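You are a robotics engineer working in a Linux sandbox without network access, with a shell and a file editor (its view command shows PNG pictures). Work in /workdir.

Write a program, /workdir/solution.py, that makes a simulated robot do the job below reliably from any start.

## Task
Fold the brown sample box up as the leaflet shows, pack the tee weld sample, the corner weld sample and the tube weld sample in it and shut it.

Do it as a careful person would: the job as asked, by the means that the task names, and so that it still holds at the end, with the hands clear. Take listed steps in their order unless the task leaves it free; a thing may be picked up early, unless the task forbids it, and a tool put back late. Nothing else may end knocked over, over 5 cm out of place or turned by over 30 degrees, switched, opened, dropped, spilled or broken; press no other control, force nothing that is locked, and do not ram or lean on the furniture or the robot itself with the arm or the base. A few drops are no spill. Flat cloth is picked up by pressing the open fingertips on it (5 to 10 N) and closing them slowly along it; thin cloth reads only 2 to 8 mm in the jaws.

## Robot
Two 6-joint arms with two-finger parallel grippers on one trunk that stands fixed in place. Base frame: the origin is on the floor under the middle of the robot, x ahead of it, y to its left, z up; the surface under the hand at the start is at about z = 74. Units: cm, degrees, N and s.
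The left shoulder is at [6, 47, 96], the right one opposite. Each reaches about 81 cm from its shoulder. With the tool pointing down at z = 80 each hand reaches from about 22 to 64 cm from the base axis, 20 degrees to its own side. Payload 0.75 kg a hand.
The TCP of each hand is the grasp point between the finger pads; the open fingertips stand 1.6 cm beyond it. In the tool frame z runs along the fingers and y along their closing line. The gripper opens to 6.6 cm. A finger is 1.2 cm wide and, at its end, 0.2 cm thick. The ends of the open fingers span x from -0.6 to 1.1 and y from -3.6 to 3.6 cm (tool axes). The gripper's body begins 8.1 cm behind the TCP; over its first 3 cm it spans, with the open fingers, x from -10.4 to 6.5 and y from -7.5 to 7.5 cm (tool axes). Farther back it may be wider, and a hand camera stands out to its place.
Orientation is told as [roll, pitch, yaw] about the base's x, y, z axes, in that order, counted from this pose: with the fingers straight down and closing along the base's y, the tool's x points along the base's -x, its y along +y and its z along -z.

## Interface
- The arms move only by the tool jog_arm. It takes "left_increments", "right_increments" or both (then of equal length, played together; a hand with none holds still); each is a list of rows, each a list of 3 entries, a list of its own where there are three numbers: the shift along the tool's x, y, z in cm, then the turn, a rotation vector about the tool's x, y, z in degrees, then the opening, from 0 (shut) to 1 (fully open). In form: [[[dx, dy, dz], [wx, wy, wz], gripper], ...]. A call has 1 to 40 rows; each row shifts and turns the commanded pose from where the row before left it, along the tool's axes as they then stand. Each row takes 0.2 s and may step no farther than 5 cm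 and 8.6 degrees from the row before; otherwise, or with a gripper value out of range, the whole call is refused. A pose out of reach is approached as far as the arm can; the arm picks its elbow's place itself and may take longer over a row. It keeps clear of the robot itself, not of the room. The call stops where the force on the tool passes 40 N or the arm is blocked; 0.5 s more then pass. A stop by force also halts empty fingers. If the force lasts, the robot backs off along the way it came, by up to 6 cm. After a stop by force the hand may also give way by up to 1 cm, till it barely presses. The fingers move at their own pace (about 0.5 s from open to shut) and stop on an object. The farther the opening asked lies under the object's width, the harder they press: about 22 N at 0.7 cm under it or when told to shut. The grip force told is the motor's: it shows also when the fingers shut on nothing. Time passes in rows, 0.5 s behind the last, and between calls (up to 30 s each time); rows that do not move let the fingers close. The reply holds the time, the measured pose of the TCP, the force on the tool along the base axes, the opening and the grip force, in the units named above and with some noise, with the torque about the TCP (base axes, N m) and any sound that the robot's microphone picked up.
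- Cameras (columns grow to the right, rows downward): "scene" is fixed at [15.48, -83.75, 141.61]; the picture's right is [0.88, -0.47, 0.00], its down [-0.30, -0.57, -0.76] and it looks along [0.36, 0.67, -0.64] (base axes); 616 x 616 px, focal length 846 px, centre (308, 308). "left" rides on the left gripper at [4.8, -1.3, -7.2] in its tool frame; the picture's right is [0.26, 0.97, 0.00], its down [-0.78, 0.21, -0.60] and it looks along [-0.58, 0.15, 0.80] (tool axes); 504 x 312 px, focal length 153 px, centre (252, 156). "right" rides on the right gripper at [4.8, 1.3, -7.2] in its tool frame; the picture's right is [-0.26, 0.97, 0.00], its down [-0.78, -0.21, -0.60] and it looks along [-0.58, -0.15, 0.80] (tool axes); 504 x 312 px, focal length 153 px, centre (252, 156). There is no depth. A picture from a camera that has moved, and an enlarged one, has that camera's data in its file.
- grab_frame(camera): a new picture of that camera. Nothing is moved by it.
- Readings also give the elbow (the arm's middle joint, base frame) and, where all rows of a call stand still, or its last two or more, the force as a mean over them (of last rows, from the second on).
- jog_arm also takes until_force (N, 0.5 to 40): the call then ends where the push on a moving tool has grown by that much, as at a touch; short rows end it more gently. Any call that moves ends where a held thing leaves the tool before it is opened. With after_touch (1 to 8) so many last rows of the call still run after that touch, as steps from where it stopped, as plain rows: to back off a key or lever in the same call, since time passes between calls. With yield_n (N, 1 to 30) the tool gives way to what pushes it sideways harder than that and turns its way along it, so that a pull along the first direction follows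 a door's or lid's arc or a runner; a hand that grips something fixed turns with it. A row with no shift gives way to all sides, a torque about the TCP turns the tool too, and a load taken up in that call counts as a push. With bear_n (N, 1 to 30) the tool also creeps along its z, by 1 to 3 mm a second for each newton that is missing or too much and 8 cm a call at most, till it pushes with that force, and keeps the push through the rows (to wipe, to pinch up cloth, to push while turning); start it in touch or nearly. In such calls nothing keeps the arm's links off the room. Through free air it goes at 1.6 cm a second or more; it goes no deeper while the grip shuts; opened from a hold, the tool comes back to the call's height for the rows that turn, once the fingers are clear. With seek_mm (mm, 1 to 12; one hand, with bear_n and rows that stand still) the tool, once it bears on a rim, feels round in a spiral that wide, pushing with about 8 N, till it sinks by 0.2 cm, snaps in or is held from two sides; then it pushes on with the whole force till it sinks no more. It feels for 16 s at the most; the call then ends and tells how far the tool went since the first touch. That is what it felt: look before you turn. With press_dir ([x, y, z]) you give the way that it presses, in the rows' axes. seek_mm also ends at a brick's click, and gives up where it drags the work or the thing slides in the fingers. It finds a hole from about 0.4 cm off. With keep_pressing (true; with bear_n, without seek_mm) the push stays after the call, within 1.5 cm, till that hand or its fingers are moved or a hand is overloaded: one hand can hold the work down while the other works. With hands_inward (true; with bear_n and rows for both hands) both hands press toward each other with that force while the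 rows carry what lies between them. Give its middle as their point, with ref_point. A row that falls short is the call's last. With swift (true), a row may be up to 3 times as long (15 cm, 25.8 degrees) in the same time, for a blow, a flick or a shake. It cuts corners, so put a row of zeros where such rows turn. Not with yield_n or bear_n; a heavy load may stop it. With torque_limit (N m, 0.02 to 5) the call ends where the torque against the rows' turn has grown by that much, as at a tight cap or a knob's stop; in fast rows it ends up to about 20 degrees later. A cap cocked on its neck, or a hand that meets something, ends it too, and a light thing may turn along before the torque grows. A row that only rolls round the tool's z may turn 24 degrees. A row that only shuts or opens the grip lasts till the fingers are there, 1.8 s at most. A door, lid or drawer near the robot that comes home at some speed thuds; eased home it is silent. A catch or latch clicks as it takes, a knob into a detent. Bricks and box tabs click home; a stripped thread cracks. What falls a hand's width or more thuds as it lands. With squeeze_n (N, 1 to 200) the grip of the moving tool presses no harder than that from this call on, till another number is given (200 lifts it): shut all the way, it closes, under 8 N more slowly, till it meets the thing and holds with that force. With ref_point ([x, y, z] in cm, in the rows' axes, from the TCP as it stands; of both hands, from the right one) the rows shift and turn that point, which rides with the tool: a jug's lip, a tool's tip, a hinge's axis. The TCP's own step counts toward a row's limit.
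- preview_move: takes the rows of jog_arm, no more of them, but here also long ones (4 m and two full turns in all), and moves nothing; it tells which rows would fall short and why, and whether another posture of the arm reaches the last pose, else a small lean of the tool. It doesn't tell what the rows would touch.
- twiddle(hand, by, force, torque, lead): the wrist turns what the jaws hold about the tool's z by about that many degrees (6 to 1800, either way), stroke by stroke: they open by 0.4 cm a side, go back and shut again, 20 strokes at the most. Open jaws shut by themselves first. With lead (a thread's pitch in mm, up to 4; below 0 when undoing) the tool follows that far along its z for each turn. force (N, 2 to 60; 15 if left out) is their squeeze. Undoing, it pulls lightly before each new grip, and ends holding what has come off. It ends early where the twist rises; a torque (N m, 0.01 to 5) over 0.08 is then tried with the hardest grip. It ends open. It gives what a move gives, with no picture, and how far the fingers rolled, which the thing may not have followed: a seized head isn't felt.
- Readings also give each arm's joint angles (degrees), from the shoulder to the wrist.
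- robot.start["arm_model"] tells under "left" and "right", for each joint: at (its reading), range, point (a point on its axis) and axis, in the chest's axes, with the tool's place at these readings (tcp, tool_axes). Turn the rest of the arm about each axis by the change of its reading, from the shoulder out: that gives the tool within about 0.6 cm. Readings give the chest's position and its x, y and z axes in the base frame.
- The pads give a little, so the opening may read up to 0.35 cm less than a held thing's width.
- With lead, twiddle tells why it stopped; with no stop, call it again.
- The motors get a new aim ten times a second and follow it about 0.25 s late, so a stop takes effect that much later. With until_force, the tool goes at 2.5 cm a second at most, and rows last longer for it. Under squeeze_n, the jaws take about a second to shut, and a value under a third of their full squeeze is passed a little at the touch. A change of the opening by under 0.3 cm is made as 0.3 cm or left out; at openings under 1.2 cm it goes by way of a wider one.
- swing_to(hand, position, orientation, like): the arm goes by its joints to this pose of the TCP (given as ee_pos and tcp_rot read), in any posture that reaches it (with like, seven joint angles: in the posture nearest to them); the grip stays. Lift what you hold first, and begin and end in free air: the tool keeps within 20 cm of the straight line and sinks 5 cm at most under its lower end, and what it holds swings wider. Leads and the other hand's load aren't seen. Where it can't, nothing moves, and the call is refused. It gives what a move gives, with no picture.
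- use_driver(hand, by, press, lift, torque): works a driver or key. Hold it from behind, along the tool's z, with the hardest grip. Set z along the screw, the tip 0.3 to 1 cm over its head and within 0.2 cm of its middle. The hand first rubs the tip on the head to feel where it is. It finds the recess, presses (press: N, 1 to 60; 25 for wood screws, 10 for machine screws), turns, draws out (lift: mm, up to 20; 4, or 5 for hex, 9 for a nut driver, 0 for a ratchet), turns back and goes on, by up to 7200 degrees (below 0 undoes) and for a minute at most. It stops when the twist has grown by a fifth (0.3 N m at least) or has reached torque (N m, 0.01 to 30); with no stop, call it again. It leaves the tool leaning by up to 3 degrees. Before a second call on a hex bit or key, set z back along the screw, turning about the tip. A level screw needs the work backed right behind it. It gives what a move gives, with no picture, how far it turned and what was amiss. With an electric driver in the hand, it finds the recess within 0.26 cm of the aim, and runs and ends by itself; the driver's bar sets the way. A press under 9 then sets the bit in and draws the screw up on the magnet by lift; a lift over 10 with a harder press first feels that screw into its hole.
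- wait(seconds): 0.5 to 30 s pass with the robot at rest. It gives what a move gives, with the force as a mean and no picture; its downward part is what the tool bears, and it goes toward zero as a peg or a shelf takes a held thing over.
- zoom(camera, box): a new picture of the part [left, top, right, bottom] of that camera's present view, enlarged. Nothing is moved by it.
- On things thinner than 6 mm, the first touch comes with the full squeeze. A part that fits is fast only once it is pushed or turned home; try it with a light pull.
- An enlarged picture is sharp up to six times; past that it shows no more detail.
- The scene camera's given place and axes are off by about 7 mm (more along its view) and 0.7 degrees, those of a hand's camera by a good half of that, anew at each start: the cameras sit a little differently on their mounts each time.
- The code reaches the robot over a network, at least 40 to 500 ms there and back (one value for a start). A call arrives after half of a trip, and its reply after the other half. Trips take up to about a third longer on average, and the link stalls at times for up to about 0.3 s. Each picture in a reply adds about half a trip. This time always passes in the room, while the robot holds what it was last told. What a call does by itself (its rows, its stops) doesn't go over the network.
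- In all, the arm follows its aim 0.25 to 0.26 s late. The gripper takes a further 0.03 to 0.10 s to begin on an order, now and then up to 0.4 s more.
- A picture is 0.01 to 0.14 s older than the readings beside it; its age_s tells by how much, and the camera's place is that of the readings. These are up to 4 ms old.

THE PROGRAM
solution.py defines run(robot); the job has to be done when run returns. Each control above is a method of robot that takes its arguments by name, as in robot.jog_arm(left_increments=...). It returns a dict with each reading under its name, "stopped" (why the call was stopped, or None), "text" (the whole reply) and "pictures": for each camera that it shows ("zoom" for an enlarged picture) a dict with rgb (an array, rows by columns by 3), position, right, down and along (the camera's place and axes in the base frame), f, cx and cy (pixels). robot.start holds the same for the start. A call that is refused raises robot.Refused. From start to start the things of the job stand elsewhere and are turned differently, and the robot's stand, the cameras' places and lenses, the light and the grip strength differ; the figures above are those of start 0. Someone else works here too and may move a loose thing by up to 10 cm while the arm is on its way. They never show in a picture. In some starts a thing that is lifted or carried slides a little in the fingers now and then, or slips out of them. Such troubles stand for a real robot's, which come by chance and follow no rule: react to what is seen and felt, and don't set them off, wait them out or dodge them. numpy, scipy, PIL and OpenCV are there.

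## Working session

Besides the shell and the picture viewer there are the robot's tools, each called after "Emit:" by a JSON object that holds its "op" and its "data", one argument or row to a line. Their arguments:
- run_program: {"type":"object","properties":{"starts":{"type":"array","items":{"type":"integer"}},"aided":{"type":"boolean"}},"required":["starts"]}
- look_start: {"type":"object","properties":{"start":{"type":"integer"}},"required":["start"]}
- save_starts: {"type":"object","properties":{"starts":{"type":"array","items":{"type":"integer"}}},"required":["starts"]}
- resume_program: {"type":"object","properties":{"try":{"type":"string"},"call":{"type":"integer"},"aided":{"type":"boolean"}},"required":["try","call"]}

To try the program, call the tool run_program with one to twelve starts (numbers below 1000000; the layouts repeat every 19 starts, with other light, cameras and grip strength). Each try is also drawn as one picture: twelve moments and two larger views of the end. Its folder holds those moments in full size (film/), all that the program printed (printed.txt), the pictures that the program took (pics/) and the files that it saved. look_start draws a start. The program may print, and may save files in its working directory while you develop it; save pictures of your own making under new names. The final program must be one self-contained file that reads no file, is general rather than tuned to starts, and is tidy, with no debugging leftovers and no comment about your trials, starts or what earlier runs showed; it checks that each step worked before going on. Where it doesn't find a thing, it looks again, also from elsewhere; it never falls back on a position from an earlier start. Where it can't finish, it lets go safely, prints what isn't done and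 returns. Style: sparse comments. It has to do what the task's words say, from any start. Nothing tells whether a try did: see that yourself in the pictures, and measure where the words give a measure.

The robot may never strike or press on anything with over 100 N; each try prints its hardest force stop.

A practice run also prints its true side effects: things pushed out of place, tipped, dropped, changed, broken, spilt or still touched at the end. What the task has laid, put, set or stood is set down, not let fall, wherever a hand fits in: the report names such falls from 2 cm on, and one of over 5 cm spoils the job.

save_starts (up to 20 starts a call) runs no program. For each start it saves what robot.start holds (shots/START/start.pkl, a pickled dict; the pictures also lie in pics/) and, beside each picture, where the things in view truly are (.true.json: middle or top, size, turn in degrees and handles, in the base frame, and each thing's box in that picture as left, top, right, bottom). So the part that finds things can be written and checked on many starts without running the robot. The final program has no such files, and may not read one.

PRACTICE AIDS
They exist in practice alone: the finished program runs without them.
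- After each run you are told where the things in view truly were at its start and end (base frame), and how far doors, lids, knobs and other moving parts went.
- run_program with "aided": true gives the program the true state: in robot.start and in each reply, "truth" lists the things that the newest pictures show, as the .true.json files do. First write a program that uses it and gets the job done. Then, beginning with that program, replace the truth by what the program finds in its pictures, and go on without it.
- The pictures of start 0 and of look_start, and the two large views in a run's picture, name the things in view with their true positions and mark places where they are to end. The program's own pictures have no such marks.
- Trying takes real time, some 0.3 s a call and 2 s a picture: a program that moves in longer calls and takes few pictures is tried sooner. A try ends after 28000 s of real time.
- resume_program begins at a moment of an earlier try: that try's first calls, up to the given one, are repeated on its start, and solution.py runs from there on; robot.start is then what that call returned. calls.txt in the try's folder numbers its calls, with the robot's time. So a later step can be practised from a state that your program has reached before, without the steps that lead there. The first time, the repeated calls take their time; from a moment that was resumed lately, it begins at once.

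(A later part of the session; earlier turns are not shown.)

```bash
cd /workdir && cat src/a_math.py src/b_arm.py src/c_box.py
```

```text
import re
from functools import partial
from itertools import product

import numpy as np
import cv2
from scipy.ndimage import map_coordinates
from scipy.optimize import least_squares
from scipy.spatial import ConvexHull, KDTree
from scipy.spatial.transform import Rotation

HANDS = ('left', 'right')
UP = np.array([0., 0., 1.])


def vec(*a):
    return np.array(a, float)


def unit(v):
    v = np.asarray(v, float)
    return v / np.linalg.norm(v)


def sin(deg):
    return np.sin(np.radians(deg))


def cos(deg):
    return np.cos(np.radians(deg))


def turn(deg):
    return cv2.Rodrigues(np.radians(np.asarray(deg, float)))[0]


def turn_of(R):
    return np.degrees(Rotation.from_matrix(R).as_rotvec())


def wrap(deg):
    return (deg + 180) % 360 - 180


def about(axis, deg):
    i, j, c, s = (axis + 1) % 3, (axis + 2) % 3, cos(deg), sin(deg)
    R = np.zeros(np.shape(deg) + (3, 3))
    R[..., axis, axis], R[..., i, i], R[..., j, j], R[..., j, i], R[..., i, j] = 1, c, c, s, -s
    return R


rx, ry, rz = (partial(about, axis) for axis in range(3))


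def bearing(deg):
    return vec(cos(deg), sin(deg), 0)


def length(v):
    return np.linalg.norm(v, axis=-1)


def gap_to(others, points):
    """How far points lie from the nearest of others, seen from above."""
    return KDTree(others[:, :2]).query(points[..., :2])[0]


def axes(z, y):
    z = unit(z)
    y = unit(y - z * np.dot(y, z))
    return np.stack([np.cross(y, z), y, z], 1)


class Trouble(Exception):
    pass


class Cramped(Trouble):
    """The hands cannot carry out a plan with the box where it stands."""

    def __init__(self, *plan):
        super().__init__('the hands cannot get at the box')
        self.plan = plan


# ---------------------------------------------------------------- arms

DOWN = np.diag([-1., 1., -1.])
UPPER, UPPER_BEND, FORE, WRIST = 30.59, 11.23, 30.0, 19.98
TIP = vec(0.45, 0, 1.61)
SPAN = 6.6
FRICTION = vec(0.28, 0.7, 0.55, 0.1, 0.13, 0.24)
STIFFNESS = vec(43, 265, 227, 10, 37, 10.4)
LIMITS = np.array([[-170, 170], [-100, 68], [25, 174], [-170, 170], [12, 123], [-171, 171]])
FINGER_BALLS = np.array([(0, 0, -1.2, 0.8), (-0.1, 0.2, -3.2, 1.5), (-0.4, 0.6, -6.2, 2.7)])
RAIL_BALLS = np.array([(-0.7, 6, -10, 2.6), (-0.7, 2.4, -10, 2.9)])
HAND_BALLS = np.r_[FINGER_BALLS, FINGER_BALLS * [1, -1, 1, 1], RAIL_BALLS, RAIL_BALLS * [1, -1, 1, 1],
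                   [(-0.7, 0, -13.4, 3.3), (4.3, 0, -9, 2.1), (-8.7, 0, -13.2, 3.2), (-4.5, 0, -14.5, 2.3), (-0.45, 0, -17, 3.6), (-0.45, 0, -21.6, 3.6)]]
JAW_SHIFTS = np.outer(np.repeat([1, -1, 0], [3, 3, 10]), (0, SPAN / 2, 0))


class Arm:
    """Kinematics and state of one arm. Poses are those of the middle of the fingertips."""

    def __init__(self, name, reading):
        self.name = name
        self.side = 1 if name == 'left' else -1
        self.shoulder = np.add(reading['chest position'], reading['arm_model'][name]['point'][1])
        self.offset, self.mount, self.drift = np.zeros((3, 6))
        self.read(reading)
        picture, (p, R) = reading['pictures'][name], self.told
        self.camera = ((picture['position'] - p) @ R - TIP, R.T @ np.stack([picture[k] for k in ('right', 'down', 'along')], 1))
        self.grip = min(1., self.gap / SPAN)
        self.resume()

    def read(self, r):
        a, s = r[self.name + '_joint angles'], -self.side
        rough = vec(s * a[0], a[1], a[3], s * a[4], a[5], s * a[6])
        R = Rotation.from_euler('xyz', r[self.name + '_tcp_rot'], degrees=True).as_matrix() @ DOWN
        self.told = (vec(*r[self.name + '_ee_pos']), R)
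        fine = self.ik(self.told[0] + R @ TIP, R, rough)
        self.q = fine if fine is not None and np.abs(fine - rough).max() < 0.4 else rough
        self.gap = r[self.name + '_finger_gap']
        self.force = vec(*r[self.name + '_wrist_force'])

    def chain(self, q):
        q = np.moveaxis(q, -1, 0)
        A = rz(q[0])
        elbow = self.shoulder + (A @ ry(q[1] + UPPER_BEND))[..., 2] * UPPER
        F = A @ ry(q[1] + q[2] - 90)
        return elbow, elbow + F[..., 0] * FORE, F @ rx(q[3]) @ ry(q[4]) @ rx(q[5]) @ ry(90)

    def fk(self, q):
        _, wrist, R = self.chain(q)
        return wrist + R @ (TIP + [0, 0, WRIST]), R

    def pose(self):
        return self.fk(self.q + self.offset)

    def solve(self, p, R):
        """The joint angles for poses, with the wrist bent the usual way; NaN where out of reach."""
        d = p - R @ (TIP + [0, 0, WRIST]) - self.shoulder
        far = np.where((length(d) > 8) & (length(d) < UPPER + FORE - 0.002), length(d), np.nan)
        waist = np.degrees(np.arctan2(d[..., 1], d[..., 0]))
        upper = np.degrees(np.arctan2(length(d[..., :2]), d[..., 2]) - np.arccos((UPPER**2 + far**2 - FORE**2) / (2 * UPPER * far)))
        bend = 180 - np.degrees(np.arccos((UPPER**2 + FORE**2 - far**2) / (2 * UPPER * FORE)))
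        M = (rz(waist) @ ry(upper + bend - 90)).swapaxes(-1, -2) @ R @ ry(-90)
        wrist = np.arctan2(M[..., 1, 0], -M[..., 2, 0]), np.arccos(M[..., 0, 0].clip(-1, 1)), np.arctan2(M[..., 0, 1], M[..., 0, 2])
        return np.stack([waist, upper - UPPER_BEND, bend + UPPER_BEND, *np.degrees(wrist)], -1)

    def ik(self, p, R, near):
        """The joint angles for a pose that lie nearest to the given ones, or None."""
        q = self.solve(p, R)
        options = [near + wrap(o - near) for o in (q, q * [1, 1, 1, 1, -1, 1] + [0, 0, 0, 180, 0, 180])]
        return None if np.isnan(q).any() else min(options, key=lambda o: np.abs(o - near).sum())

    def ease(self, q):
        """How many degrees postures stay away from the joints' ends and from a stretched arm or wrist."""
        return np.nan_to_num(np.minimum(q - LIMITS[:, 0], LIMITS[:, 1] - q).min(-1), nan=-99)

    def balls(self, q, grip):
        elbow, wrist, R = (a[..., None, :] if i < 2 else a for i, a in enumerate(self.chain(q)))
        hand = HAND_BALLS[:, :3] + np.multiply.outer(grip, JAW_SHIFTS) + TIP + [0, 0, WRIST]
        centres = np.concatenate([wrist + hand @ R.swapaxes(-1, -2), wrist + (elbow - wrist) * vec(0.25, 0.5, 0.75, 1)[:, None]], -2)
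        return np.concatenate([centres, np.ones_like(centres[..., :1]) * np.r_[HAND_BALLS[:, 3], [4.5] * 4][:, None]], -1)

    def commanded(self, q, push):
        bend = self.give(q, push) * (length(push) > 4)[..., None] if push.any() else 0
        return q - self.offset + bend + [0, -1, -0.5, 0, 0, 0]

    def bodies(self, q, grip, push=np.zeros(3)):
        """The arm's balls where it truly is, and where its command puts it for the robot's own guard."""
        return np.stack([self.balls(q, grip), self.balls(self.commanded(q, push), grip)], -3)

    def give(self, q, push):
        """How far the joints yield when the fingertips push with this force."""
        tips = self.fk(q[..., None, :] + 0.01 * np.eye(7, 6))[0]
        levers = (tips[..., :6, :] - tips[..., 6:, :]) / np.radians(0.01) / 100
        return np.degrees((levers * push[..., None, :]).sum(-1) / STIFFNESS)

    def trail(self, q):
        """How far the command has to lead the joints, for their weight and for their friction on the present heading."""
        elbow, wrist, R = self.chain(q)
        load = (1.5 * (elbow - self.shoulder) + wrist - elbow + 5 * R[:, 2]) @ rz(q[0])[:, 0] / 40 - 1.37
        sag = vec(0, -1.15 - 0.7 * load, -0.45, np.cross(R[:, 2], UP) @ (wrist - elbow) / 21, 0, 0)
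        return sag + self.drift + (FRICTION + vec(0, 0.5 * load, 0, 0, 0, 0)) * self.heading

    def orders(self, path, gently=False):
        """The poses to command for a path, with the joints' sag, friction and give made up for."""
        q, out = self.q, []
        for p, R, grip, push in path:
            want = self.ik(p, R, q + self.offset)
            bend = self.give(want, push) if push.any() else np.zeros(6)
            want = want - self.offset
            drive = want - q + (bend - self.bend) * (np.abs(want - q) < 0.03) * ((FRICTION < 0.3) | (np.linalg.norm(push) > 8))
            swing = 0.25 if gently else 2
            self.heading = np.clip(self.heading + np.clip(drive / 0.06, -swing, swing), -1, 1)
            q, self.bend, self.push, self.goal, self.grip = want, bend, push, (p, R), grip
            P, Q = self.fk(q + bend + self.trail(q))
            out.append((P - Q @ TIP, Q, grip))
        return out

    def rows(self, orders):
        out = []
        for P, Q, grip in orders:
            p, R = self.cmd
            out.append([(R.T @ (P - p)).tolist(), turn_of(R.T @ Q).tolist(), float(grip)])
            self.cmd = (P, Q)
        return out

    def resume(self):
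        self.cmd, self.goal, self.heading = self.told, self.pose(), np.zeros(6)
        self.push, self.bend = np.zeros(3), np.zeros(6)

    def lag(self):
        q = self.ik(self.cmd[0] + self.cmd[1] @ TIP, self.cmd[1], self.q)
        return np.zeros(6) if q is None else q - self.q

    def learn_sag(self, before):
        moved = (np.abs(self.q - before) > 1.0) & (np.abs(self.heading) > 0.99)
        self.drift = self.drift + 0.4 * moved * np.clip(self.lag() - self.trail(self.q), -1, 1)


class Rig:
    def __init__(self, robot):
        self.robot = robot
        self.arms = {h: Arm(h, robot.start) for h in HANDS}
        self.reply, self.heard, self.carrying, self.adrift = robot.start, '', None, False

    def __getitem__(self, hand):
        return self.arms[hand]

    def take(self, reply):
        self.reply = reply
        self.heard += ' '.join(re.findall(r'heard:(.*)', reply['text']))
        for arm in self.arms.values():
            arm.read(reply)

    def move(self, ways, step=1.5, spin=6., free=False, rest=0, **options):
        """Moves the hands together through their waypoints (p, R, opening, push); None keeps a value."""
        last = {h: (*self[h].goal, self[h].grip, self[h].push) for h in ways}
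        paths = {h: [] for h in ways}
        for k in range(max(map(len, ways.values()))):
            ends, n = {}, 1
            for h, way in ways.items():
                point = tuple(way[k]) if k < len(way) else ()
                ends[h] = [old if new is None else new for old, new in zip(last[h], (point + (None,) * 4))]
                n = max(n, int(np.ceil(max(np.linalg.norm(ends[h][0] - last[h][0]) / step,
                                           np.linalg.norm(turn_of(last[h][1].T @ ends[h][1])) / spin,
                                           np.linalg.norm(ends[h][3] - last[h][3]) / 3))))
            for h, (P, Q, G, F) in ends.items():
                p, R, g, f = last[h]
                w = turn_of(R.T @ Q)
                paths[h] += [(p + (P - p) * t, R @ turn(w * t), g + (G - g) * t, f + (F - f) * t)
                             for t in np.arange(1, n + 1) / n]
                last[h] = (P, Q, G, F)
        return self.play({h: path + path[-1:] * rest for h, path in paths.items()}, free, **options)

    def play(self, paths, free=False, gently=False, **options):
        before = {h: self[h].q for h in paths}
        if any(np.isnan(self[h].solve(*map(np.array, list(zip(*path))[:2]))).any() for h, path in paths.items()):
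            raise Trouble('a hand cannot reach that far')
        orders = {h: self[h].orders(path, gently) for h, path in paths.items()}
        while any(orders.values()):
            standing = {h: (*self[h].cmd, self[h].grip) for h in HANDS}
            try:
                self.take(self.robot.jog_arm(**{h + '_increments': self[h].rows(todo[:40]) for h, todo in orders.items()}, **options))
            except self.robot.Refused as refusal:
                for h in HANDS:
                    self[h].cmd, self[h].goal = standing[h][:2], self[h].pose()
                raise Trouble('a move was refused: %s' % refusal)
            stop = self.reply['stopped']
            if stop and 'left the tool' in stop and not self.carrying:
                orders = self.catch_up(orders, standing, int(re.search(r'row (\d+)', stop).group(1)) - 1)
            elif stop or 'out of reach' in self.reply['text']:
                for arm in self.arms.values():
                    arm.resume()
                self.adrift = not stop
                raise Trouble('a hand was stopped: %s' % (stop or 'out of reach'))
            else:
                orders = {h: todo[40:] for h, todo in orders.items()}
        for h in paths if free else ():
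            self[h].learn_sag(before[h])

    def catch_up(self, orders, standing, done):
        """The orders left after a stop, which has set both commands to the measured poses."""
        count = len(next(iter(orders.values()))) - done
        rest = {h: orders[h][done:] if h in orders else [standing[h]] * count for h in HANDS}
        for h, todo in rest.items():
            (p, R), (P, Q, grip) = self[h].told, todo[0]
            self[h].cmd = (p, R)
            todo[:0] = [(p + (P - p) * t, R @ turn(turn_of(R.T @ Q) * t), grip) for t in (0.25, 0.5, 0.75)]
        return rest

    def restate(self):
        """Gives the commanded poses anew, which are not known after a move has fallen short."""
        for h, arm in self.arms.items():
            turned = Rotation.from_matrix(arm.cmd[1] @ DOWN).as_euler('xyz', degrees=True)
            try:
                self.take(self.robot.swing_to(hand=h, position=arm.cmd[0].tolist(), orientation=turned.tolist(), like=list(self.reply[h + '_joint angles'])))
            except self.robot.Refused:
                return
        self.adrift = False

    def wait(self, seconds):
        self.take(self.robot.wait(seconds=seconds))


# ---------------------------------------------------------------- the box

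TABLE = 74.0
HALF_CARD = 0.15
SIDE_X, SIDE_END, EAR_Y, WALL_Y, HEIGHT = 9.15, 13.05, 5.32, 5.65, 3.91
TOP_Y, INNER_Y, INNER_END = 9.56, 10.24, 13.81
WING_X, WING_END, FLAP_Y, FLAP_END = 8.77, 11.83, 19.87, 22.9
MIDDLE = vec(0, 4, 0)


def mirrored(half):
    return half + [(-x, y) for x, y in half[::-1]]


def blank_panels():
    """Per panel: parent, direction away from its crease, the crease's distance, outline on the flat blank."""
    panels = {
        'base': (None, (0, -1), -WALL_Y, mirrored([(SIDE_X, -WALL_Y), (SIDE_X, WALL_Y)])),
        'front': ('base', (0, -1), WALL_Y, mirrored([(9.27, -TOP_Y), (9.27, -6.18), (SIDE_X, -WALL_Y)])),
        'top': ('front', (0, -1), TOP_Y, mirrored([(8.85, -INNER_Y), (8.85, -TOP_Y)])),
        'inner': ('top', (0, -1), INNER_Y, mirrored([(8.56, -INNER_END), (8.85, -INNER_Y)])),
        'back': (None, (0, 1), WALL_Y, mirrored([(SIDE_X, WALL_Y), (SIDE_X, TOP_Y)])),
        'lid': ('back', (0, 1), TOP_Y, mirrored([(WING_X, TOP_Y), (WING_X, FLAP_Y)])),
        'flap': ('lid', (0, 1), FLAP_Y, mirrored([(8.2, FLAP_Y), (7.08, FLAP_END)]))}
    for s in (1, -1):
        for name, parent, away, crease, outline in (
                ('side', 'base', (s, 0), SIDE_X, [(SIDE_X, -5.33), (SIDE_END, -5.33), (SIDE_END, 5.33), (SIDE_X, 5.33)]),
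                ('front ear', ('side', s), (0, -1), EAR_Y,
                 [(9.47, -10.27), (11.82, -10.27), (12.85, -8.28), (12.85, -EAR_Y), (9.47, -EAR_Y)]),
                ('back ear', ('side', s), (0, 1), EAR_Y, [(9.48, EAR_Y), (12.85, EAR_Y), (12.85, 7.95), (11.87, 9.9), (9.48, 9.9)]),
                ('tab', 'inner', None, 0, [(3.46, -14.11), (6.57, -14.11), (6.75, -INNER_END), (3.29, -INNER_END)]),
                ('wing', 'lid', (s, 0), WING_X, [(WING_X, 10.15), (9.35, 10.3), (9.97, 10.71), (10.61, 11.42), (11.23, 12.32),
                                                 (WING_END, 13.56), (WING_END, 17.94), (WING_X, 19.13)])):
            panels[name, s] = (parent, away, crease, [(s * x, y) for x, y in outline][::s])
    return panels


class Panel:
    def __init__(self, parent, away, crease, outline):
        self.parent, self.away = parent, away and vec(*away, 0)
        self.pivot = away and self.away * crease + UP * HALF_CARD
        self.corners = np.c_[outline, np.full(len(outline), HALF_CARD)]
        sides = np.roll(self.corners, -1, 0) - self.corners
        self.normals = np.array([unit(np.cross(d, UP)) for d in sides])
        counts = (np.linalg.norm(sides, axis=1) / 0.4).astype(int)
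        self.rim = np.array([a + d * (i + 0.5) / n for a, d, n in zip(self.corners, sides, counts) for i in range(n)])
        self.rim_normals = np.repeat(self.normals, counts, 0)
        middle = self.corners.mean(0)
        self.spots = np.r_[self.rim[::4], (self.rim[::10] + middle) / 2, [middle]]

    def holds(self, points):
        return (points @ self.normals.T < (self.corners * self.normals).sum(1)).all(-1)


PANELS = {name: Panel(*data) for name, data in blank_panels().items()}
CREASES = [name for name, panel in PANELS.items() if panel.away is not None]


class Box:
    """Place (x, y, yaw) and crease angles. Its own axes: X along the long side, Y towards the lid.
    The angles of the base and the back wall both count from the table, about the crease between them."""

    def __init__(self, place, angles=()):
        self.place = np.array(place, float)
        self.angles = {**dict.fromkeys(CREASES, 0.), **dict(angles)}
        self.origin, self.axes = vec(*self.place[:2], TABLE), rz(self.place[2])

    def bent(self, angles):
        return Box(self.place, {**self.angles, **angles})

    def world(self, p):
        return self.origin + np.asarray(p, float) @ self.axes.T

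    def spots(self):
        return np.concatenate([PANELS[name].spots @ R.T + t for name, (R, t) in self.frames().items()])

    def off(self, place):
        """How far the box is from a place, with three degrees counting as a centimetre."""
        return max(length(self.place[:2] - place[:2]), abs(wrap(self.place[2] - place[2])) / 3)

    def towards(self, place, share):
        """The box part of the way to a place, turning about the middle of the blank."""
        a, b = self.world(MIDDLE), Box(place).world(MIDDLE)
        return centred(a + (b - a) * share, self.place[2] + wrap(place[2] - self.place[2]) * share).bent(self.angles)

    def local(self, p):
        return (np.asarray(p, float) - self.origin) @ self.axes

    def frames(self):
        frames = {None: (self.axes, self.origin)}
        for name, panel in PANELS.items():
            R, t = frames[panel.parent]
            if self.angles.get(name):
                Q = turn(np.cross(panel.away, UP) * self.angles[name])
                R, t = R @ Q, t + R @ (panel.pivot - Q @ panel.pivot)
            frames[name] = (R, t)
        del frames[None]
        return frames


def centred(middle, yaw):
    return Box((*(middle - rz(yaw) @ MIDDLE)[:2], yaw))


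def card_depth(frames, eye, rays):
    """How far along each ray the nearest panel lies."""
    depth = np.full(len(rays), np.inf)
    for name, (R, t) in frames.items():
        o, d = (eye - t) @ R, rays @ R
        far = (HALF_CARD - o[2]) / np.where(np.abs(d[:, 2]) < 1e-6, 1e-6, d[:, 2])
        depth = np.where((far > 0) & (far < depth) & PANELS[name].holds(o + d * far[:, None]), far, depth)
    return depth
```

```bash
cd /workdir && cat src/d_sight.py; cat dev/dbg.py
```

```text
# ---------------------------------------------------------------- pictures

FINGER_EDGES = [[(0.96, 3.27, 1.61), (1.52, 4.31, -1.)], [(0.96, 3.27, 1.61), (-0.06, 3.27, 1.61)],
                [(-0.06, 3.27, 1.61), (-0.96, 3.51, -1.)]]
TEAL = vec(-0.42, 0, 0.03)


def balanced(rgb):
    """A picture without its colour cast, which the table top gives away."""
    some = rgb[::3, ::3].reshape(-1, 3)
    some = some[some.sum(1) > 150] + 1.
    tints, usual = np.log(some / some[:, 1:2]), TEAL
    for spread in (0.2, 0.12):
        usual = np.median(np.r_[tints[length(tints - usual) < spread], [usual] * 100], 0)
    return (rgb * np.exp(TEAL - usual)).astype(np.float32)


def sample(image, uv, order=1):
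    return map_coordinates(image, [uv[..., 1] - 0.5, uv[..., 0] - 0.5], order=order)


class View:
    """A picture, sorted into card and table, with the pose that its camera is believed to have."""

    def __init__(self, picture, arm=None):
        self.f, self.centre, self.arm = picture['f'], vec(picture['cx'], picture['cy']), arm
        self.eye = vec(*picture['position'])
        self.axes = np.stack([picture['right'], picture['down'], picture['along']], 1)
        self.given = (self.eye, self.axes)
        if arm:
            p, R = arm.told
            self.q, self.gap = arm.q, arm.gap
            self.given = ((self.eye - p) @ R - TIP, R.T @ self.axes)
        self.rgb = balanced(picture['rgb'])
        r, g, b = cv2.split(cv2.GaussianBlur(self.rgb, (0, 0), 0.7))
        total = r + g + b + 1
        self.card = (r - b > 0.1 * total) & (r > g) & (g > b) & (r > 45)
        self.table = (g - r > 0.06 * total) & (b - r > 0.05 * total) & (total > 90)
        self.brown = self.card & (r - b > 0.15 * total)
        self.paper = (r >= b - 0.02 * total) & (r - b < 0.12 * total) & (total > 270)
        tints = (((g + b) / 2 - r) / total, self.table), ((r - b) / total, self.card)
        self.ground = np.max([tint / np.median(np.r_[tint[mask], [0.2] * 200]) * 2.5 - 0.9 for tint, mask in tints], 0).clip(0, 1).astype(np.float32)
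        self.kind = self.card.astype(np.float32) - self.table
        self.tone = self.rgb[..., 0] - 0.3 * self.rgb[..., 2]

    def pose(self, mount, offset=None):
        eye, axes_ = self.given[0] + mount[:3], turn(mount[3:]) @ self.given[1]
        if self.arm:
            p, R = self.arm.fk(self.q + offset)
            eye, axes_ = p + R @ eye, R @ axes_
        return eye, axes_

    def project(self, points, pose=None):
        eye, axes_ = pose or (self.eye, self.axes)
        d = (points - eye) @ axes_
        return self.centre + self.f * d[..., :2] / np.maximum(d[..., 2:], 0.01)

    def rays(self, uv):
        return np.c_[(uv - self.centre) / self.f, np.ones(len(uv))] @ self.axes.T

    def shows(self, uv, margin=0):
        return ((uv > margin) & (uv < vec(*self.card.shape[::-1]) - margin)).all(-1)

    def agreement(self, frames):
        """How many more pixels show card than table where the panels would be."""
        mask = np.zeros(self.kind.shape, np.uint8)
        for name, (R, t) in frames.items():
            points = PANELS[name].corners @ R.T + t
            if ((points - self.eye) @ self.axes[:, 2]).min() < 1:
                points = np.r_[points, PANELS[name].rim @ R.T + t]
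                points = points[(points - self.eye) @ self.axes[:, 2] > 1]
            if len(points):
                cv2.fillConvexPoly(mask, cv2.convexHull(self.project(points).astype(np.int32)), 1)
        return self.kind[mask > 0].sum()

    def outline(self, frames):
        """Rim points that should stand out against the table: panel index, flat point, pixel, outward normal and pixels per cm."""
        index, flat, here, beside, out, seen = [], [], [], [], [], []
        for i, (name, (R, t)) in enumerate(frames.items()):
            rim, normals = PANELS[name].rim, PANELS[name].rim_normals
            along = np.cross(UP, normals)
            away = np.cross(along, rim - (self.eye - t) @ R)
            away *= np.sign((away * normals).sum(1))[:, None]
            points = rim + np.outer(np.sign(away[:, 2]), UP * HALF_CARD)
            index += [i] * len(rim)
            flat.append(points)
            seen.append(points @ R.T + t - self.eye)
            for store, p in ((here, points), (beside, points + 0.01 * along), (out, points + 1e-3 * away)):
                store.append(self.project(p @ R.T + t))
        index, flat, uv = np.array(index), np.concatenate(flat), np.concatenate(here)
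        n = (np.concatenate(beside) - uv)[:, ::-1] * [1, -1]
        n *= (np.sign((n * (np.concatenate(out) - uv)).sum(1)) / (np.linalg.norm(n, axis=1) + 1e-9))[:, None]
        seen = np.concatenate(seen)
        keep = self.shows(uv, 4) & (seen[:, 2] < -0.15 * length(seen))
        for step in (0.5, 3.5):
            keep[keep] = np.isinf(card_depth(frames, self.eye, self.rays(uv[keep] + step * n[keep])))
        return index[keep], flat[keep], uv[keep], n[keep], self.f / (seen[keep] @ self.axes[:, 2])

    def edges(self, uv, n, reach):
        """The nearest step from card to table along each normal: how far off, and whether there is one."""
        s = np.arange(-reach - 3, reach + 3.1, 0.5)
        line = uv[:, None] + n[:, None] * s[:, None]
        kind, tone = sample(self.kind, line, 0), sample(self.tone, line)
        drop = np.maximum(tone[:, 5:-7] - tone[:, 7:-5], 0) * (kind[:, 1:-11] > 0) * (kind[:, 11:-1] < 0)
        s = s[6:-6]
        nearest = s[np.where(drop > 4, np.abs(s), np.inf).argmin(1)]
        drop = drop * (np.abs(s - nearest[:, None]) < 3.1)
        weight = np.maximum(drop - 0.6 * drop.max(1, initial=0)[:, None], 0)
        return weight @ s / (weight.sum(1) + 1e-9), drop.max(1, initial=0) > 4


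def align(views, model, spread, reaches):
    """Fits model(x) -> (box, camera poses) to the outlines. Gives x, its covariance, and outline points matched and missed."""
    x, spread = np.zeros(len(spread)), np.array(spread, float)
    for reach in reaches:
        box, poses = model(x)
        frames, pairs = box.frames(), []
        for view, pose in zip(views, poses):
            view.eye, view.axes = pose
            index, flat, uv, n, _ = view.outline(frames)
            off, found = view.edges(uv, n, reach)
            pairs.append((index[found], flat[found], (uv + n * off[:, None])[found], n[found]))
        scale = max(0.5, reach / 5)

        def misses(x):
            box, poses = model(x)
            R, t = map(np.array, zip(*box.frames().values()))
            return np.concatenate([((view.project(np.einsum('nij,nj->ni', R[index], flat) + t[index], pose) - uv) * n).sum(1)
                                   for view, pose, (index, flat, uv, n) in zip(views, poses, pairs)])

        for _ in range(3):
            miss = misses(x)
            weight = 1 / (scale**2 + miss**2) / 4
            J = np.array([misses(x + 1e-3 * e) - miss for e in np.eye(len(x))]).T * 1e3
            cover = np.linalg.inv(J.T * weight @ J + np.diag(spread**-2))
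            x = x - cover @ (J.T * weight @ miss + x / spread**2)
    box, poses = model(x)
    frames, matched, missed = box.frames(), 0, 0
    for view, pose in zip(views, poses):
        view.eye, view.axes = pose
        _, _, uv, n, scale = view.outline(frames)
        off, found = view.edges(uv, n, 2)
        matched += (found & (np.abs(off) < 1.2)).sum()
        for side in (1, -1):
            beside = uv + side * n * np.maximum(3, 0.35 * scale)[:, None]
            bare = np.isinf(card_depth(frames, view.eye, view.rays(beside)))
            missed += (sample(view.kind, beside, 0) == 2 * bare - 1).sum()
    return x, cover, matched, missed


def place_camera(view, box, shift=2., twist=4., reaches=(40, 25, 15, 8, 4, 2, 2)):
    eye, axes_ = view.eye, view.axes
    return align([view], lambda x: (box, [(eye + x[:3], turn(x[3:]) @ axes_)]), [shift] * 3 + [twist] * 3, reaches)


def place_box(views, box, loose=(), shift=1., reaches=(16, 8, 4, 2, 2)):
    """The box as the views show it; loose tells how many degrees each uncertain crease may be off."""
    loose, poses = dict(loose), [(view.eye, view.axes) for view in views]

    def model(x):
        return Box(box.place + x[:3], {**box.angles, **{k: box.angles[k] + d for k, d in zip(loose, x[3:])}}), poses

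    x, cover, matched, missed = align(views, model, [shift, shift, 4 * shift, *loose.values()], reaches)
    return model(x)[0], matched, missed


def likeliest(views, boxes):
    """The box that covers the card best; the first one unless another is clearly better."""
    weights = [min(length(boxes[0].spots() - view.eye).min() / 18, 1)**2 for view in views]
    scores = np.array([[view.agreement(frames) for view in views] for frames in map(Box.frames, boxes)]) @ weights
    changes = [sum(abs(a - boxes[0].angles[k]) for k, a in box.angles.items()) for box in boxes]
    return boxes[np.argmax(scores - 2 * np.array(changes))]


def search_box(views, box):
    for step, count, twist in ((3, 4, 15), (1, 2, 5)):
        shifts = step * np.arange(-count, count + 1)
        box = likeliest(views, [Box(box.place + d, box.angles) for d in product(shifts, shifts, twist * np.arange(-2, 3))])
    return box


GRID = np.stack(np.meshgrid(np.arange(0, 110, 0.5), np.arange(-75, 75, 0.5), [TABLE], indexing='ij'), -1)[:, :, 0]


def from_above(view, image, height=0.):
    return sample(image.astype(np.float32), view.project(GRID + UP * height))


def table_sides(views):
    """Unit normals and distances of the lines that bound the table, as far as it has been seen."""
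    votes = []
    for view in views:
        tints = view.rgb / (view.rgb.sum(-1, keepdims=True) + 1)
        usual = np.median(np.r_[tints[view.table], [[0.2, 0.4, 0.4]]], 0)
        alike = view.table & (length(tints - usual) < 0.45 * length(usual - 1 / 3))
        unlike = ~view.table & ~view.card & (view.rgb.sum(-1) > 200)
        near = length(GRID - view.eye) < 3.5 * (view.eye[2] - TABLE)
        votes.append([from_above(view, kind) * near for kind in (alike, unlike)])
    alike, unlike = np.sum(votes, 0)
    seen = cv2.morphologyEx(((alike > 1.5) & (alike > unlike)).astype(np.uint8), cv2.MORPH_OPEN, np.ones((5, 5)))
    _, labels, stats, _ = cv2.connectedComponentsWithStats(seen)
    return ConvexHull(GRID[(seen > 0) & (stats[labels, cv2.CC_STAT_AREA] > 400)][:, :2]).equations


def blank_guesses(views):
    """The likeliest place of the flat blank, and the likeliest with the lid the other way."""
    seen = sum(from_above(view, view.kind) for view in views)
    seen = np.pad(np.clip(seen, -1, 1), 54)
    cells = np.stack(np.meshgrid(*[np.arange(-54, 55) / 2] * 2, [0.], indexing='ij'), -1)[:, :, 0]
    guesses = []
    for yaw in range(0, 360, 4):
        shape = sum(panel.holds(cells @ rz(yaw)) for panel in PANELS.values()).clip(0, 1).astype(np.float32)
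        score = cv2.matchTemplate(seen, 2 * shape - cv2.dilate(shape, np.ones((11, 11))), cv2.TM_CCORR)
        guesses.append((score.max(), *GRID[np.unravel_index(score.argmax(), score.shape)][:2], wrap(yaw)))
    best = max(guesses)
    return [Box(g[1:]) for g in (best, max(g for g in guesses if abs(wrap(g[3] - best[3])) > 120))]


def find_leaflet(views):
    """Balls that cover the leaflet's board, known by its two large drawings and its foot on the table."""
    across = np.arange(-20.5, 21, 0.5)
    drawn = (np.abs(across + 9.7) < 5) | (np.abs(across - 10.4) < 5)
    rows = [('table', 0, -1.2, across), ('paper', 0, 0.9, across), ('brown', 4, 2.3, across[drawn]), ('paper', 4, 2.3, across[~drawn])]
    maps = [np.pad(np.max([from_above(v, getattr(v, kind), z) for v in views], 0), 44) for kind, z, _, _ in rows]
    best = (0.,)
    for yaw in range(-180, 1, 3):
        score = 1
        for seen, (_, _, back, line) in zip(maps, rows):
            cells = np.round(2 * np.c_[line, np.full(len(line), back)] @ rz(yaw)[:2, :2].T).astype(int) + 44
            kernel = np.zeros((89, 89), np.float32)
            kernel[tuple(cells.T)] = 1
            score = score * cv2.matchTemplate(seen, kernel / kernel.sum(), cv2.TM_CCORR)
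        best = max(best, (score.max(), *GRID[np.unravel_index(score.argmax(), score.shape)], yaw))
    note('leaflet', np.round(best, 2))
    if best[0] < 0.15:
        return np.zeros((0, 4))
    face = np.array([(a, 0.5 * b + 2, 0.866 * b - 1) for a in np.linspace(-19, 19, 11) for b in np.linspace(1, 28, 8)])
    return np.c_[vec(*best[1:4]) + face @ rz(best[4]).T, np.full(len(face), 3.3)]


SAMPLES = {'tee': (3, 2, 0), 'corner': (3, 1.6, 1.45), 'tube': (2, 2, 0)}


def sample_parts(name):
    """The corners of a sample's plate and of its upright part."""
    a, b, y = SAMPLES[name]
    upright = rz(np.arange(0, 360, 20))[..., 0] * 1.3 if name == 'tube' else np.array(list(product((-a, a), (y - 0.15, y + 0.15), [0])))
    return np.array(list(product((-a, a), (-b, b), (0, 0.3)))), np.r_[upright, upright + 2 * UP]


def sample_pattern(eye, name, yaw):
    """Weights, a millimetre apart on the table, that reward table or card round the sample's shape and punish them within."""
    shape = np.zeros((121, 121), np.uint8)
    for part, value in zip(sample_parts(name), (3, 1)):
        corners = part @ rz(-yaw)
        flat = (eye + (corners - eye) * eye[2] / (eye[2] - corners[:, 2:]))[:, 1::-1]
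        cv2.fillConvexPoly(shape, cv2.convexHull(np.round(160 * (flat + 6)).astype(np.int32)), value, shift=4)
    within = cv2.erode(shape, np.ones((3, 3))).astype(np.float32)
    around = (cv2.dilate(shape, np.ones((9, 9))) > 0) & (shape == 0)
    return (around / around.sum() - 2 * within / within.sum()).astype(np.float32)


def fit_sample(views, name, spot):
    """How well a sample matches the views near a spot, near 1 at best, and its place."""
    place, cells = vec(*spot[:2], 0), np.moveaxis(np.mgrid[-80:81, -80:81, :1][..., 0], 0, -1) / 10
    for twists in (np.arange(0, {'tee': 180, 'corner': 360, 'tube': 90}[name], 10), np.arange(-8, 9, 2)):
        origin = vec(*place[:2], TABLE)
        patches = [sample(view.ground, view.project(origin + cells)) for view in views]
        match = np.mean([[cv2.matchTemplate(patch, sample_pattern(view.eye - origin, name, place[2] + twist), cv2.TM_CCORR)
                          for twist in twists] for view, patch in zip(views, patches)], 0)
        k, i, j = np.unravel_index(match.argmax(), match.shape)
        place = place + (i / 10 - 2, j / 10 - 2, twists[k])
    return match.max(), place


def find_samples(views, box, allowed, needed):
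    """The places of the samples that the views show in the allowed cells of the grid; needed gives, for a spot, the match that each must reach."""
    radius = length(np.mgrid[-10:11, -10:11].T / 2)
    disc, ring = ((k / k.sum()).astype(np.float32) for k in (radius < 1.6, (radius > 4) & (radius < 5)))
    maps = [from_above(view, view.ground, 0.5) for view in views]
    hints = np.array([(1 - cv2.filter2D(m, -1, disc))**3 * cv2.filter2D(m, -1, ring) for m in maps])
    hint, found, frames = np.sort(hints, 0)[-3:].mean(0) * allowed, {}, box.frames()
    for _ in range(7):
        cell = np.unravel_index(hint.argmax(), hint.shape)
        if hint[cell] < 0.1:
            break
        spot = GRID[cell] + UP
        hint[length(GRID - GRID[cell]) < 3.5] = 0
        clear = [(h, v) for h, v in zip(hints[:, cell[0], cell[1]], views)
                 if v.shows(v.project(spot), 12) and card_depth(frames, v.eye, (spot - v.eye)[None])[0] > 1]
        chosen = [v for _, v in sorted(clear, key=lambda c: -c[0] * c[1].f / length(spot - c[1].eye))[:4]]
        if chosen:
            fits = {name: fit_sample(chosen, name, spot[:2]) for name in SAMPLES}
            spare, name = max((match - needed(name, place), name) for name, (match, place) in fits.items())
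            if max(f[0] for f in fits.values()) > 0.5: note('   sample?', spot[:2], len(chosen), name, spare, fits[name][1], vec(*[f[0] for f in fits.values()]))
            if spare > found.get(name, (0,))[0]:
                found[name] = (spare, fits[name][1])
    return {name: place for name, (_, place) in found.items()}


def finger_edges(views):
    """Points on the edges of the open fingers: where they are on the hand, their pixels and normals."""
    view = views[0]
    image = np.median([v.rgb[..., 1] for v in views], 0)
    ends = np.array([np.multiply(edge, [1, s, 1]) - TIP for s in (1, -1) for edge in FINGER_EDGES])
    points = ends[:, :1] + np.linspace(0.2, 0.7, 8)[:, None] * (ends[:, 1:] - ends[:, :1])
    inside = np.repeat([[(0.35, 3.6 * s, 0.3) - TIP] for s in (1, -1)], 3, 0)
    best = None
    for rise in np.arange(-1.2, 1.3, 0.2):
        pose = (view.given[0] + view.given[1][:, 2] * rise, view.given[1])
        uv = view.project(points, pose)
        n = np.array([unit(line[-1] - line[0])[::-1] * [1, -1] for line in uv])[:, None]
        n = n * np.sign(((uv - view.project(inside, pose)) * n).sum(-1))[..., None]
        shifts = np.stack(np.meshgrid(*[np.arange(-26, 27.)] * 2), -1).reshape(-1, 1, 1, 2)
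        score = (sample(image, uv + shifts + 1.5 * n) - sample(image, uv + shifts - 1.5 * n)).clip(-40, 40).mean((1, 2))
        if best is None or score.max() > best[0]:
            best = (score.max(), uv + shifts[score.argmax()], n)
    _, uv, n = best
    s = np.arange(-3, 3.1, 0.25)
    line = sample(image, uv[..., None, :] + n[..., None, :] * s[:, None])
    rise = line[..., 4:] - line[..., :-4]
    weight = np.maximum(rise - 0.6 * rise.max(-1, keepdims=True), 1e-9)
    return points, uv + n * (weight @ s[2:-2] / weight.sum(-1))[..., None], n


def calibrate(arms, sightings, boxes):
    """Joint offsets, camera mounts and the blank's places from (view, covariance, index of the place) sightings."""
    fingers = {h: finger_edges([v for v, _, _ in sightings if v.arm is arms[h] and v.gap > 6.4]) for h in HANDS}
    first = {h: next(v for v, _, _ in sightings if v.arm is arms[h]) for h in HANDS}
    noise = np.diag([0.08] * 3 + [0.2] * 3)**2
    whiten = [np.linalg.cholesky(np.linalg.inv(cover + noise)).T for _, cover, _ in sightings]
    spread = np.tile([2.5] * 6 + [0.5] * 3 + [0.4] * 3, 2)

    def misses(x):
        own = dict(zip(HANDS, x[:24].reshape(2, 2, 6)))
        out = [x[:24] / spread]
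        for (view, _, k), W in zip(sightings, whiten):
            box, (offset, mount) = Box(boxes[k].place + x[24 + 3 * k:27 + 3 * k]), own[view.arm.name]
            eye, axes_ = view.pose(mount, offset)
            out.append(W @ np.r_[boxes[k].world(box.local(eye)) - view.eye, turn_of(boxes[k].axes @ box.axes.T @ axes_ @ view.axes.T)])
        for h, (points, uv, n) in fingers.items():
            view, mount = first[h], own[h][1]
            out.append(((view.project(points, (view.given[0] + mount[:3], turn(mount[3:]) @ view.given[1])) - uv) * n).sum(-1).ravel() / 2)
        return np.concatenate(out)

    fit = least_squares(misses, np.zeros(24 + 3 * len(boxes)), loss='soft_l1', f_scale=1.5)
    for h, (offset, mount) in zip(HANDS, fit.x[:24].reshape(2, 2, 6)):
        arms[h].offset, arms[h].mount = offset, mount
    note('calibrated', fit.cost, 'of', len(fit.fun), fit.x)
    return [Box(box.place + d) for box, d in zip(boxes, fit.x[24:].reshape(-1, 3))]


import pickle, base64, zlib, time, traceback
np.set_printoptions(precision=2,suppress=True,linewidth=200)
_log=open('log.txt','w'); _G={'spy':None,'v':None}
def note(*a):
    _log.write(' '.join(str(round(float(x),2)) if isinstance(x,(float,np.floating)) else str(x) for x in a).replace('np.float64','').replace('\n',' ')+'\n'); _log.flush()
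def tparse(r):
    t=r.get('truth',[]); t=t['things'] if isinstance(t,dict) else t
    return {x['name'].replace('brown sample box ','').replace('brown sample box','box'):x for x in t}
SHORT={'left side':('ls',('side',-1)),'right side':('rs',('side',1)),'left front ear':('lfe',('front ear',-1)),'right front ear':('rfe',('front ear',1)),'left back ear':('lbe',('back ear',-1)),'right back ear':('rbe',('back ear',1)),'front wall':('fw','front'),'wall top':('wt','top'),'inner wall':('iw','inner'),'back wall':('bw','back'),'lid':('lid','lid'),'left lid wing':('lw',('wing',-1)),'right lid wing':('rw',('wing',1)),'lid flap':('fl','flap')}
def angs(j,T,box=None):
    box=box or j.box; out=[]
    for k,(s,n) in SHORT.items():
        e=box.angles[n]+(box.angles['base'] if n=='back' else 0); t=T[k]['now'] if k in T else None
        if n in j.locked and (t is None or abs(t-e)<15) or j.locked and 'ear' in k and (t is None or abs(t-e)<15): continue
        if abs(e)>1 or t is not None and abs(t)>1: out.append(f"{s}={e:.0f}"+(f"/{t:.0f}" if t is not None else ''))
    if box.angles['base']>1: out.append(f"base={box.angles['base']:.0f}")
    out.append(str(box.place.round(1)))
    if 'box' in T: d=box.place-[*T['box']['centre'][:2],T['box']['yaw']]; d[2]=wrap(d[2]); out.append('err'+str(d.round(1))+(f" TILT {T['box']['tilt']}" if T['box']['tilt'] else ''))
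    return ' '.join(out)
class Spy:
    def __init__(s,robot,n=0): s._r=robot; s.n=n; s.start=robot.start; s.Refused=robot.Refused; s.clock=0; s.T={}; s.aided='truth' in robot.start; _G['spy']=s; s.t0=time.time()
    def __getattr__(s,k):
        f=getattr(s._r,k)
        def g(**kw):
            r=f(**kw); s.n+=1; s.clock=r.get('clock',s.clock)
            if k=='grab_frame': _G['md5']=hashlib.md5(np.ascontiguousarray(r['pictures'][kw['camera']]['rgb']).tobytes()).hexdigest()
            if k in('jog_arm','wait','swing_to'): s.T={}
            else: s.T.update(tparse(r))
            for l in r['text'].split('\n'):
                if any(w in l.lower() for w in ('click','thud','sound','heard','crack')): note('  SOUND',l[:150])
            if k=='jog_arm':
                if r['stopped']: note('  STOP',s.n,r['stopped'][:120])
                for l in r['text'].split('\n'):
                    if any(w in l for w in ('short','clear','reach','itself')): note('  TEXT',s.n,l[:200])
            return r
        return g
def stamp(j): return f'#{j.robot.n} t={j.robot.clock:.0f}'
def snap(j,p=(0,0,2),half=18,tag='',*vals):
    if not j.box: return
    v=_G['v']; P=j.box.world(p); u,w=v.project(P); s=half*v.f/((P-v.eye)@v.axes[:,2])
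    s=min(s,307); u=np.clip(u,s,616-s); w=np.clip(w,s,616-s)
    j.robot.zoom(camera='scene',box=[int(u-s),int(w-s),int(u+s),int(w+s)]); note('  snap',stamp(j),tag,*vals,angs(j,j.robot.T))
def peek(j,tag,*vals):
    if j.robot.aided: snap(j,(0,2,2),18,tag,*vals)
    else: note('  peek',stamp(j),tag,*vals)
def looked(j,views,box,matched,missed,wide): note('  look',stamp(j),'WIDE'*wide,f'{matched}/{missed}',angs(j,j.robot.T,box))
def spotted(j,views,found):
    T=j.robot.T; out=[]
    for k,p in found.items():
        t=T.get(k+' weld sample'); out.append(f'{k} {p.round(1)}'+(' err'+str((p-[*t['centre'][:2],t['yaw']]).round(1)) if t else ''))
    note('  spotted',stamp(j),*out)
def _plain(o):
    if isinstance(o,dict): return {k:_plain(v) for k,v in o.items()}
    if isinstance(o,list): return [_plain(v) for v in o]
    if isinstance(o,tuple): return tuple(_plain(v) for v in o)
    if type(o).__name__ in ('Box','Arm'): return ('@',type(o).__name__,_plain(o.__dict__))
    return o
def _rich(o):
    if isinstance(o,dict): return {k:_rich(v) for k,v in o.items()}
    if isinstance(o,list): return [_rich(v) for v in o]
    if isinstance(o,tuple) and len(o)==3 and isinstance(o[0],str) and o[0]=='@':
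        x=globals()[o[1]].__new__(globals()[o[1]]); x.__dict__.update(_rich(o[2])); return x
    if isinstance(o,tuple): return tuple(_rich(v) for v in o)
    return o
class Enough(Exception): pass
import hashlib
_view,_relook=Bench.view,Bench.relook
def _v(j,camera):
    v=_view(j,camera); _G.setdefault('views',[]).append(dict(cam=camera,md5=_G['md5'],eye=v.eye,axes=v.axes,f=v.f,centre=v.centre,q=getattr(v,'q',None))); return v
def _r(j,hoped=()):
    _G['views']=[]; d=dict(n=j.robot.n,box=_plain(j.box),hoped=dict(hoped),doubts=list(j.doubts),locked=list(j.locked),arms={h:(a.q+a.offset,a.gap) for h,a in j.rig.arms.items()},shoulders={h:a.shoulder for h,a in j.rig.arms.items()},table=j.table,by=traceback.extract_stack()[-2].name)
    try: return _relook(j,hoped)
    finally:
        d.update(views=_G['views'],found=_plain(j.box),truth=dict(j.robot.T))
        with open('looks.pkl','ab') as f: pickle.dump(d,f)
Bench.view,Bench.relook=_v,_r
def save(j,name):
    d={k:v for k,v in j.__dict__.items() if k not in('robot','rig','sightings','rng')}
    pickle.dump(dict(job=_plain(d),arms=_plain(j.rig.arms),n=j.robot.n,scene=_G['pic'],stage=_G['stage']),open(f'ck_{name}.pkl','wb'))
    note('CHECKPOINT',name,stamp(j),f'real {time.time()-j.robot.t0:.0f}')
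    if name==UNTIL: raise Enough
def run(robot):
    if STATE is None or robot.start.get('clock',0)<1:
        j=Job(Spy(robot)); _G['pic']={**robot.start['pictures']['scene'],'rgb':np.zeros((4,4,3),np.uint8)}; first=0
    else:
        d=min((pickle.loads(zlib.decompress(base64.b64decode(x))) for x in STATE),key=lambda d:sum(length(d['arms'][h][2]['told'][0]-robot.start[h+'_ee_pos']) for h in HANDS)); j=Job.__new__(Job); j.__dict__.update(_rich(d['job'])); j.robot=Spy(robot,d['n']); j.rng=np.random.default_rng(0); j.sightings=[]; j.surveyed=[]
        j.press=7; j.rig=Rig.__new__(Rig); j.rig.robot=j.robot; j.rig.arms=_rich(d['arms']); j.rig.heard=''; j.rig.carrying=None; j.rig.adrift=False; j.rig.take(robot.start); _G['pic']=d['scene']; first=d['stage']
    _G['v']=View(_G['pic'])
    try:
        if 'experiment' in globals(): return experiment(j)
        for i,(name,stage) in list(enumerate(STAGES.items()))[first:]:
            _G['stage']=i; stage(j); _G['stage']=i+1; save(j,stage.__name__)
        note('DONE',stamp(j))
    except Enough: pass
    except Trouble as e:
        note('GAVE UP',e); snap(j)
    except Exception:
        note('CRASH',traceback.format_exc()[-900:])
```

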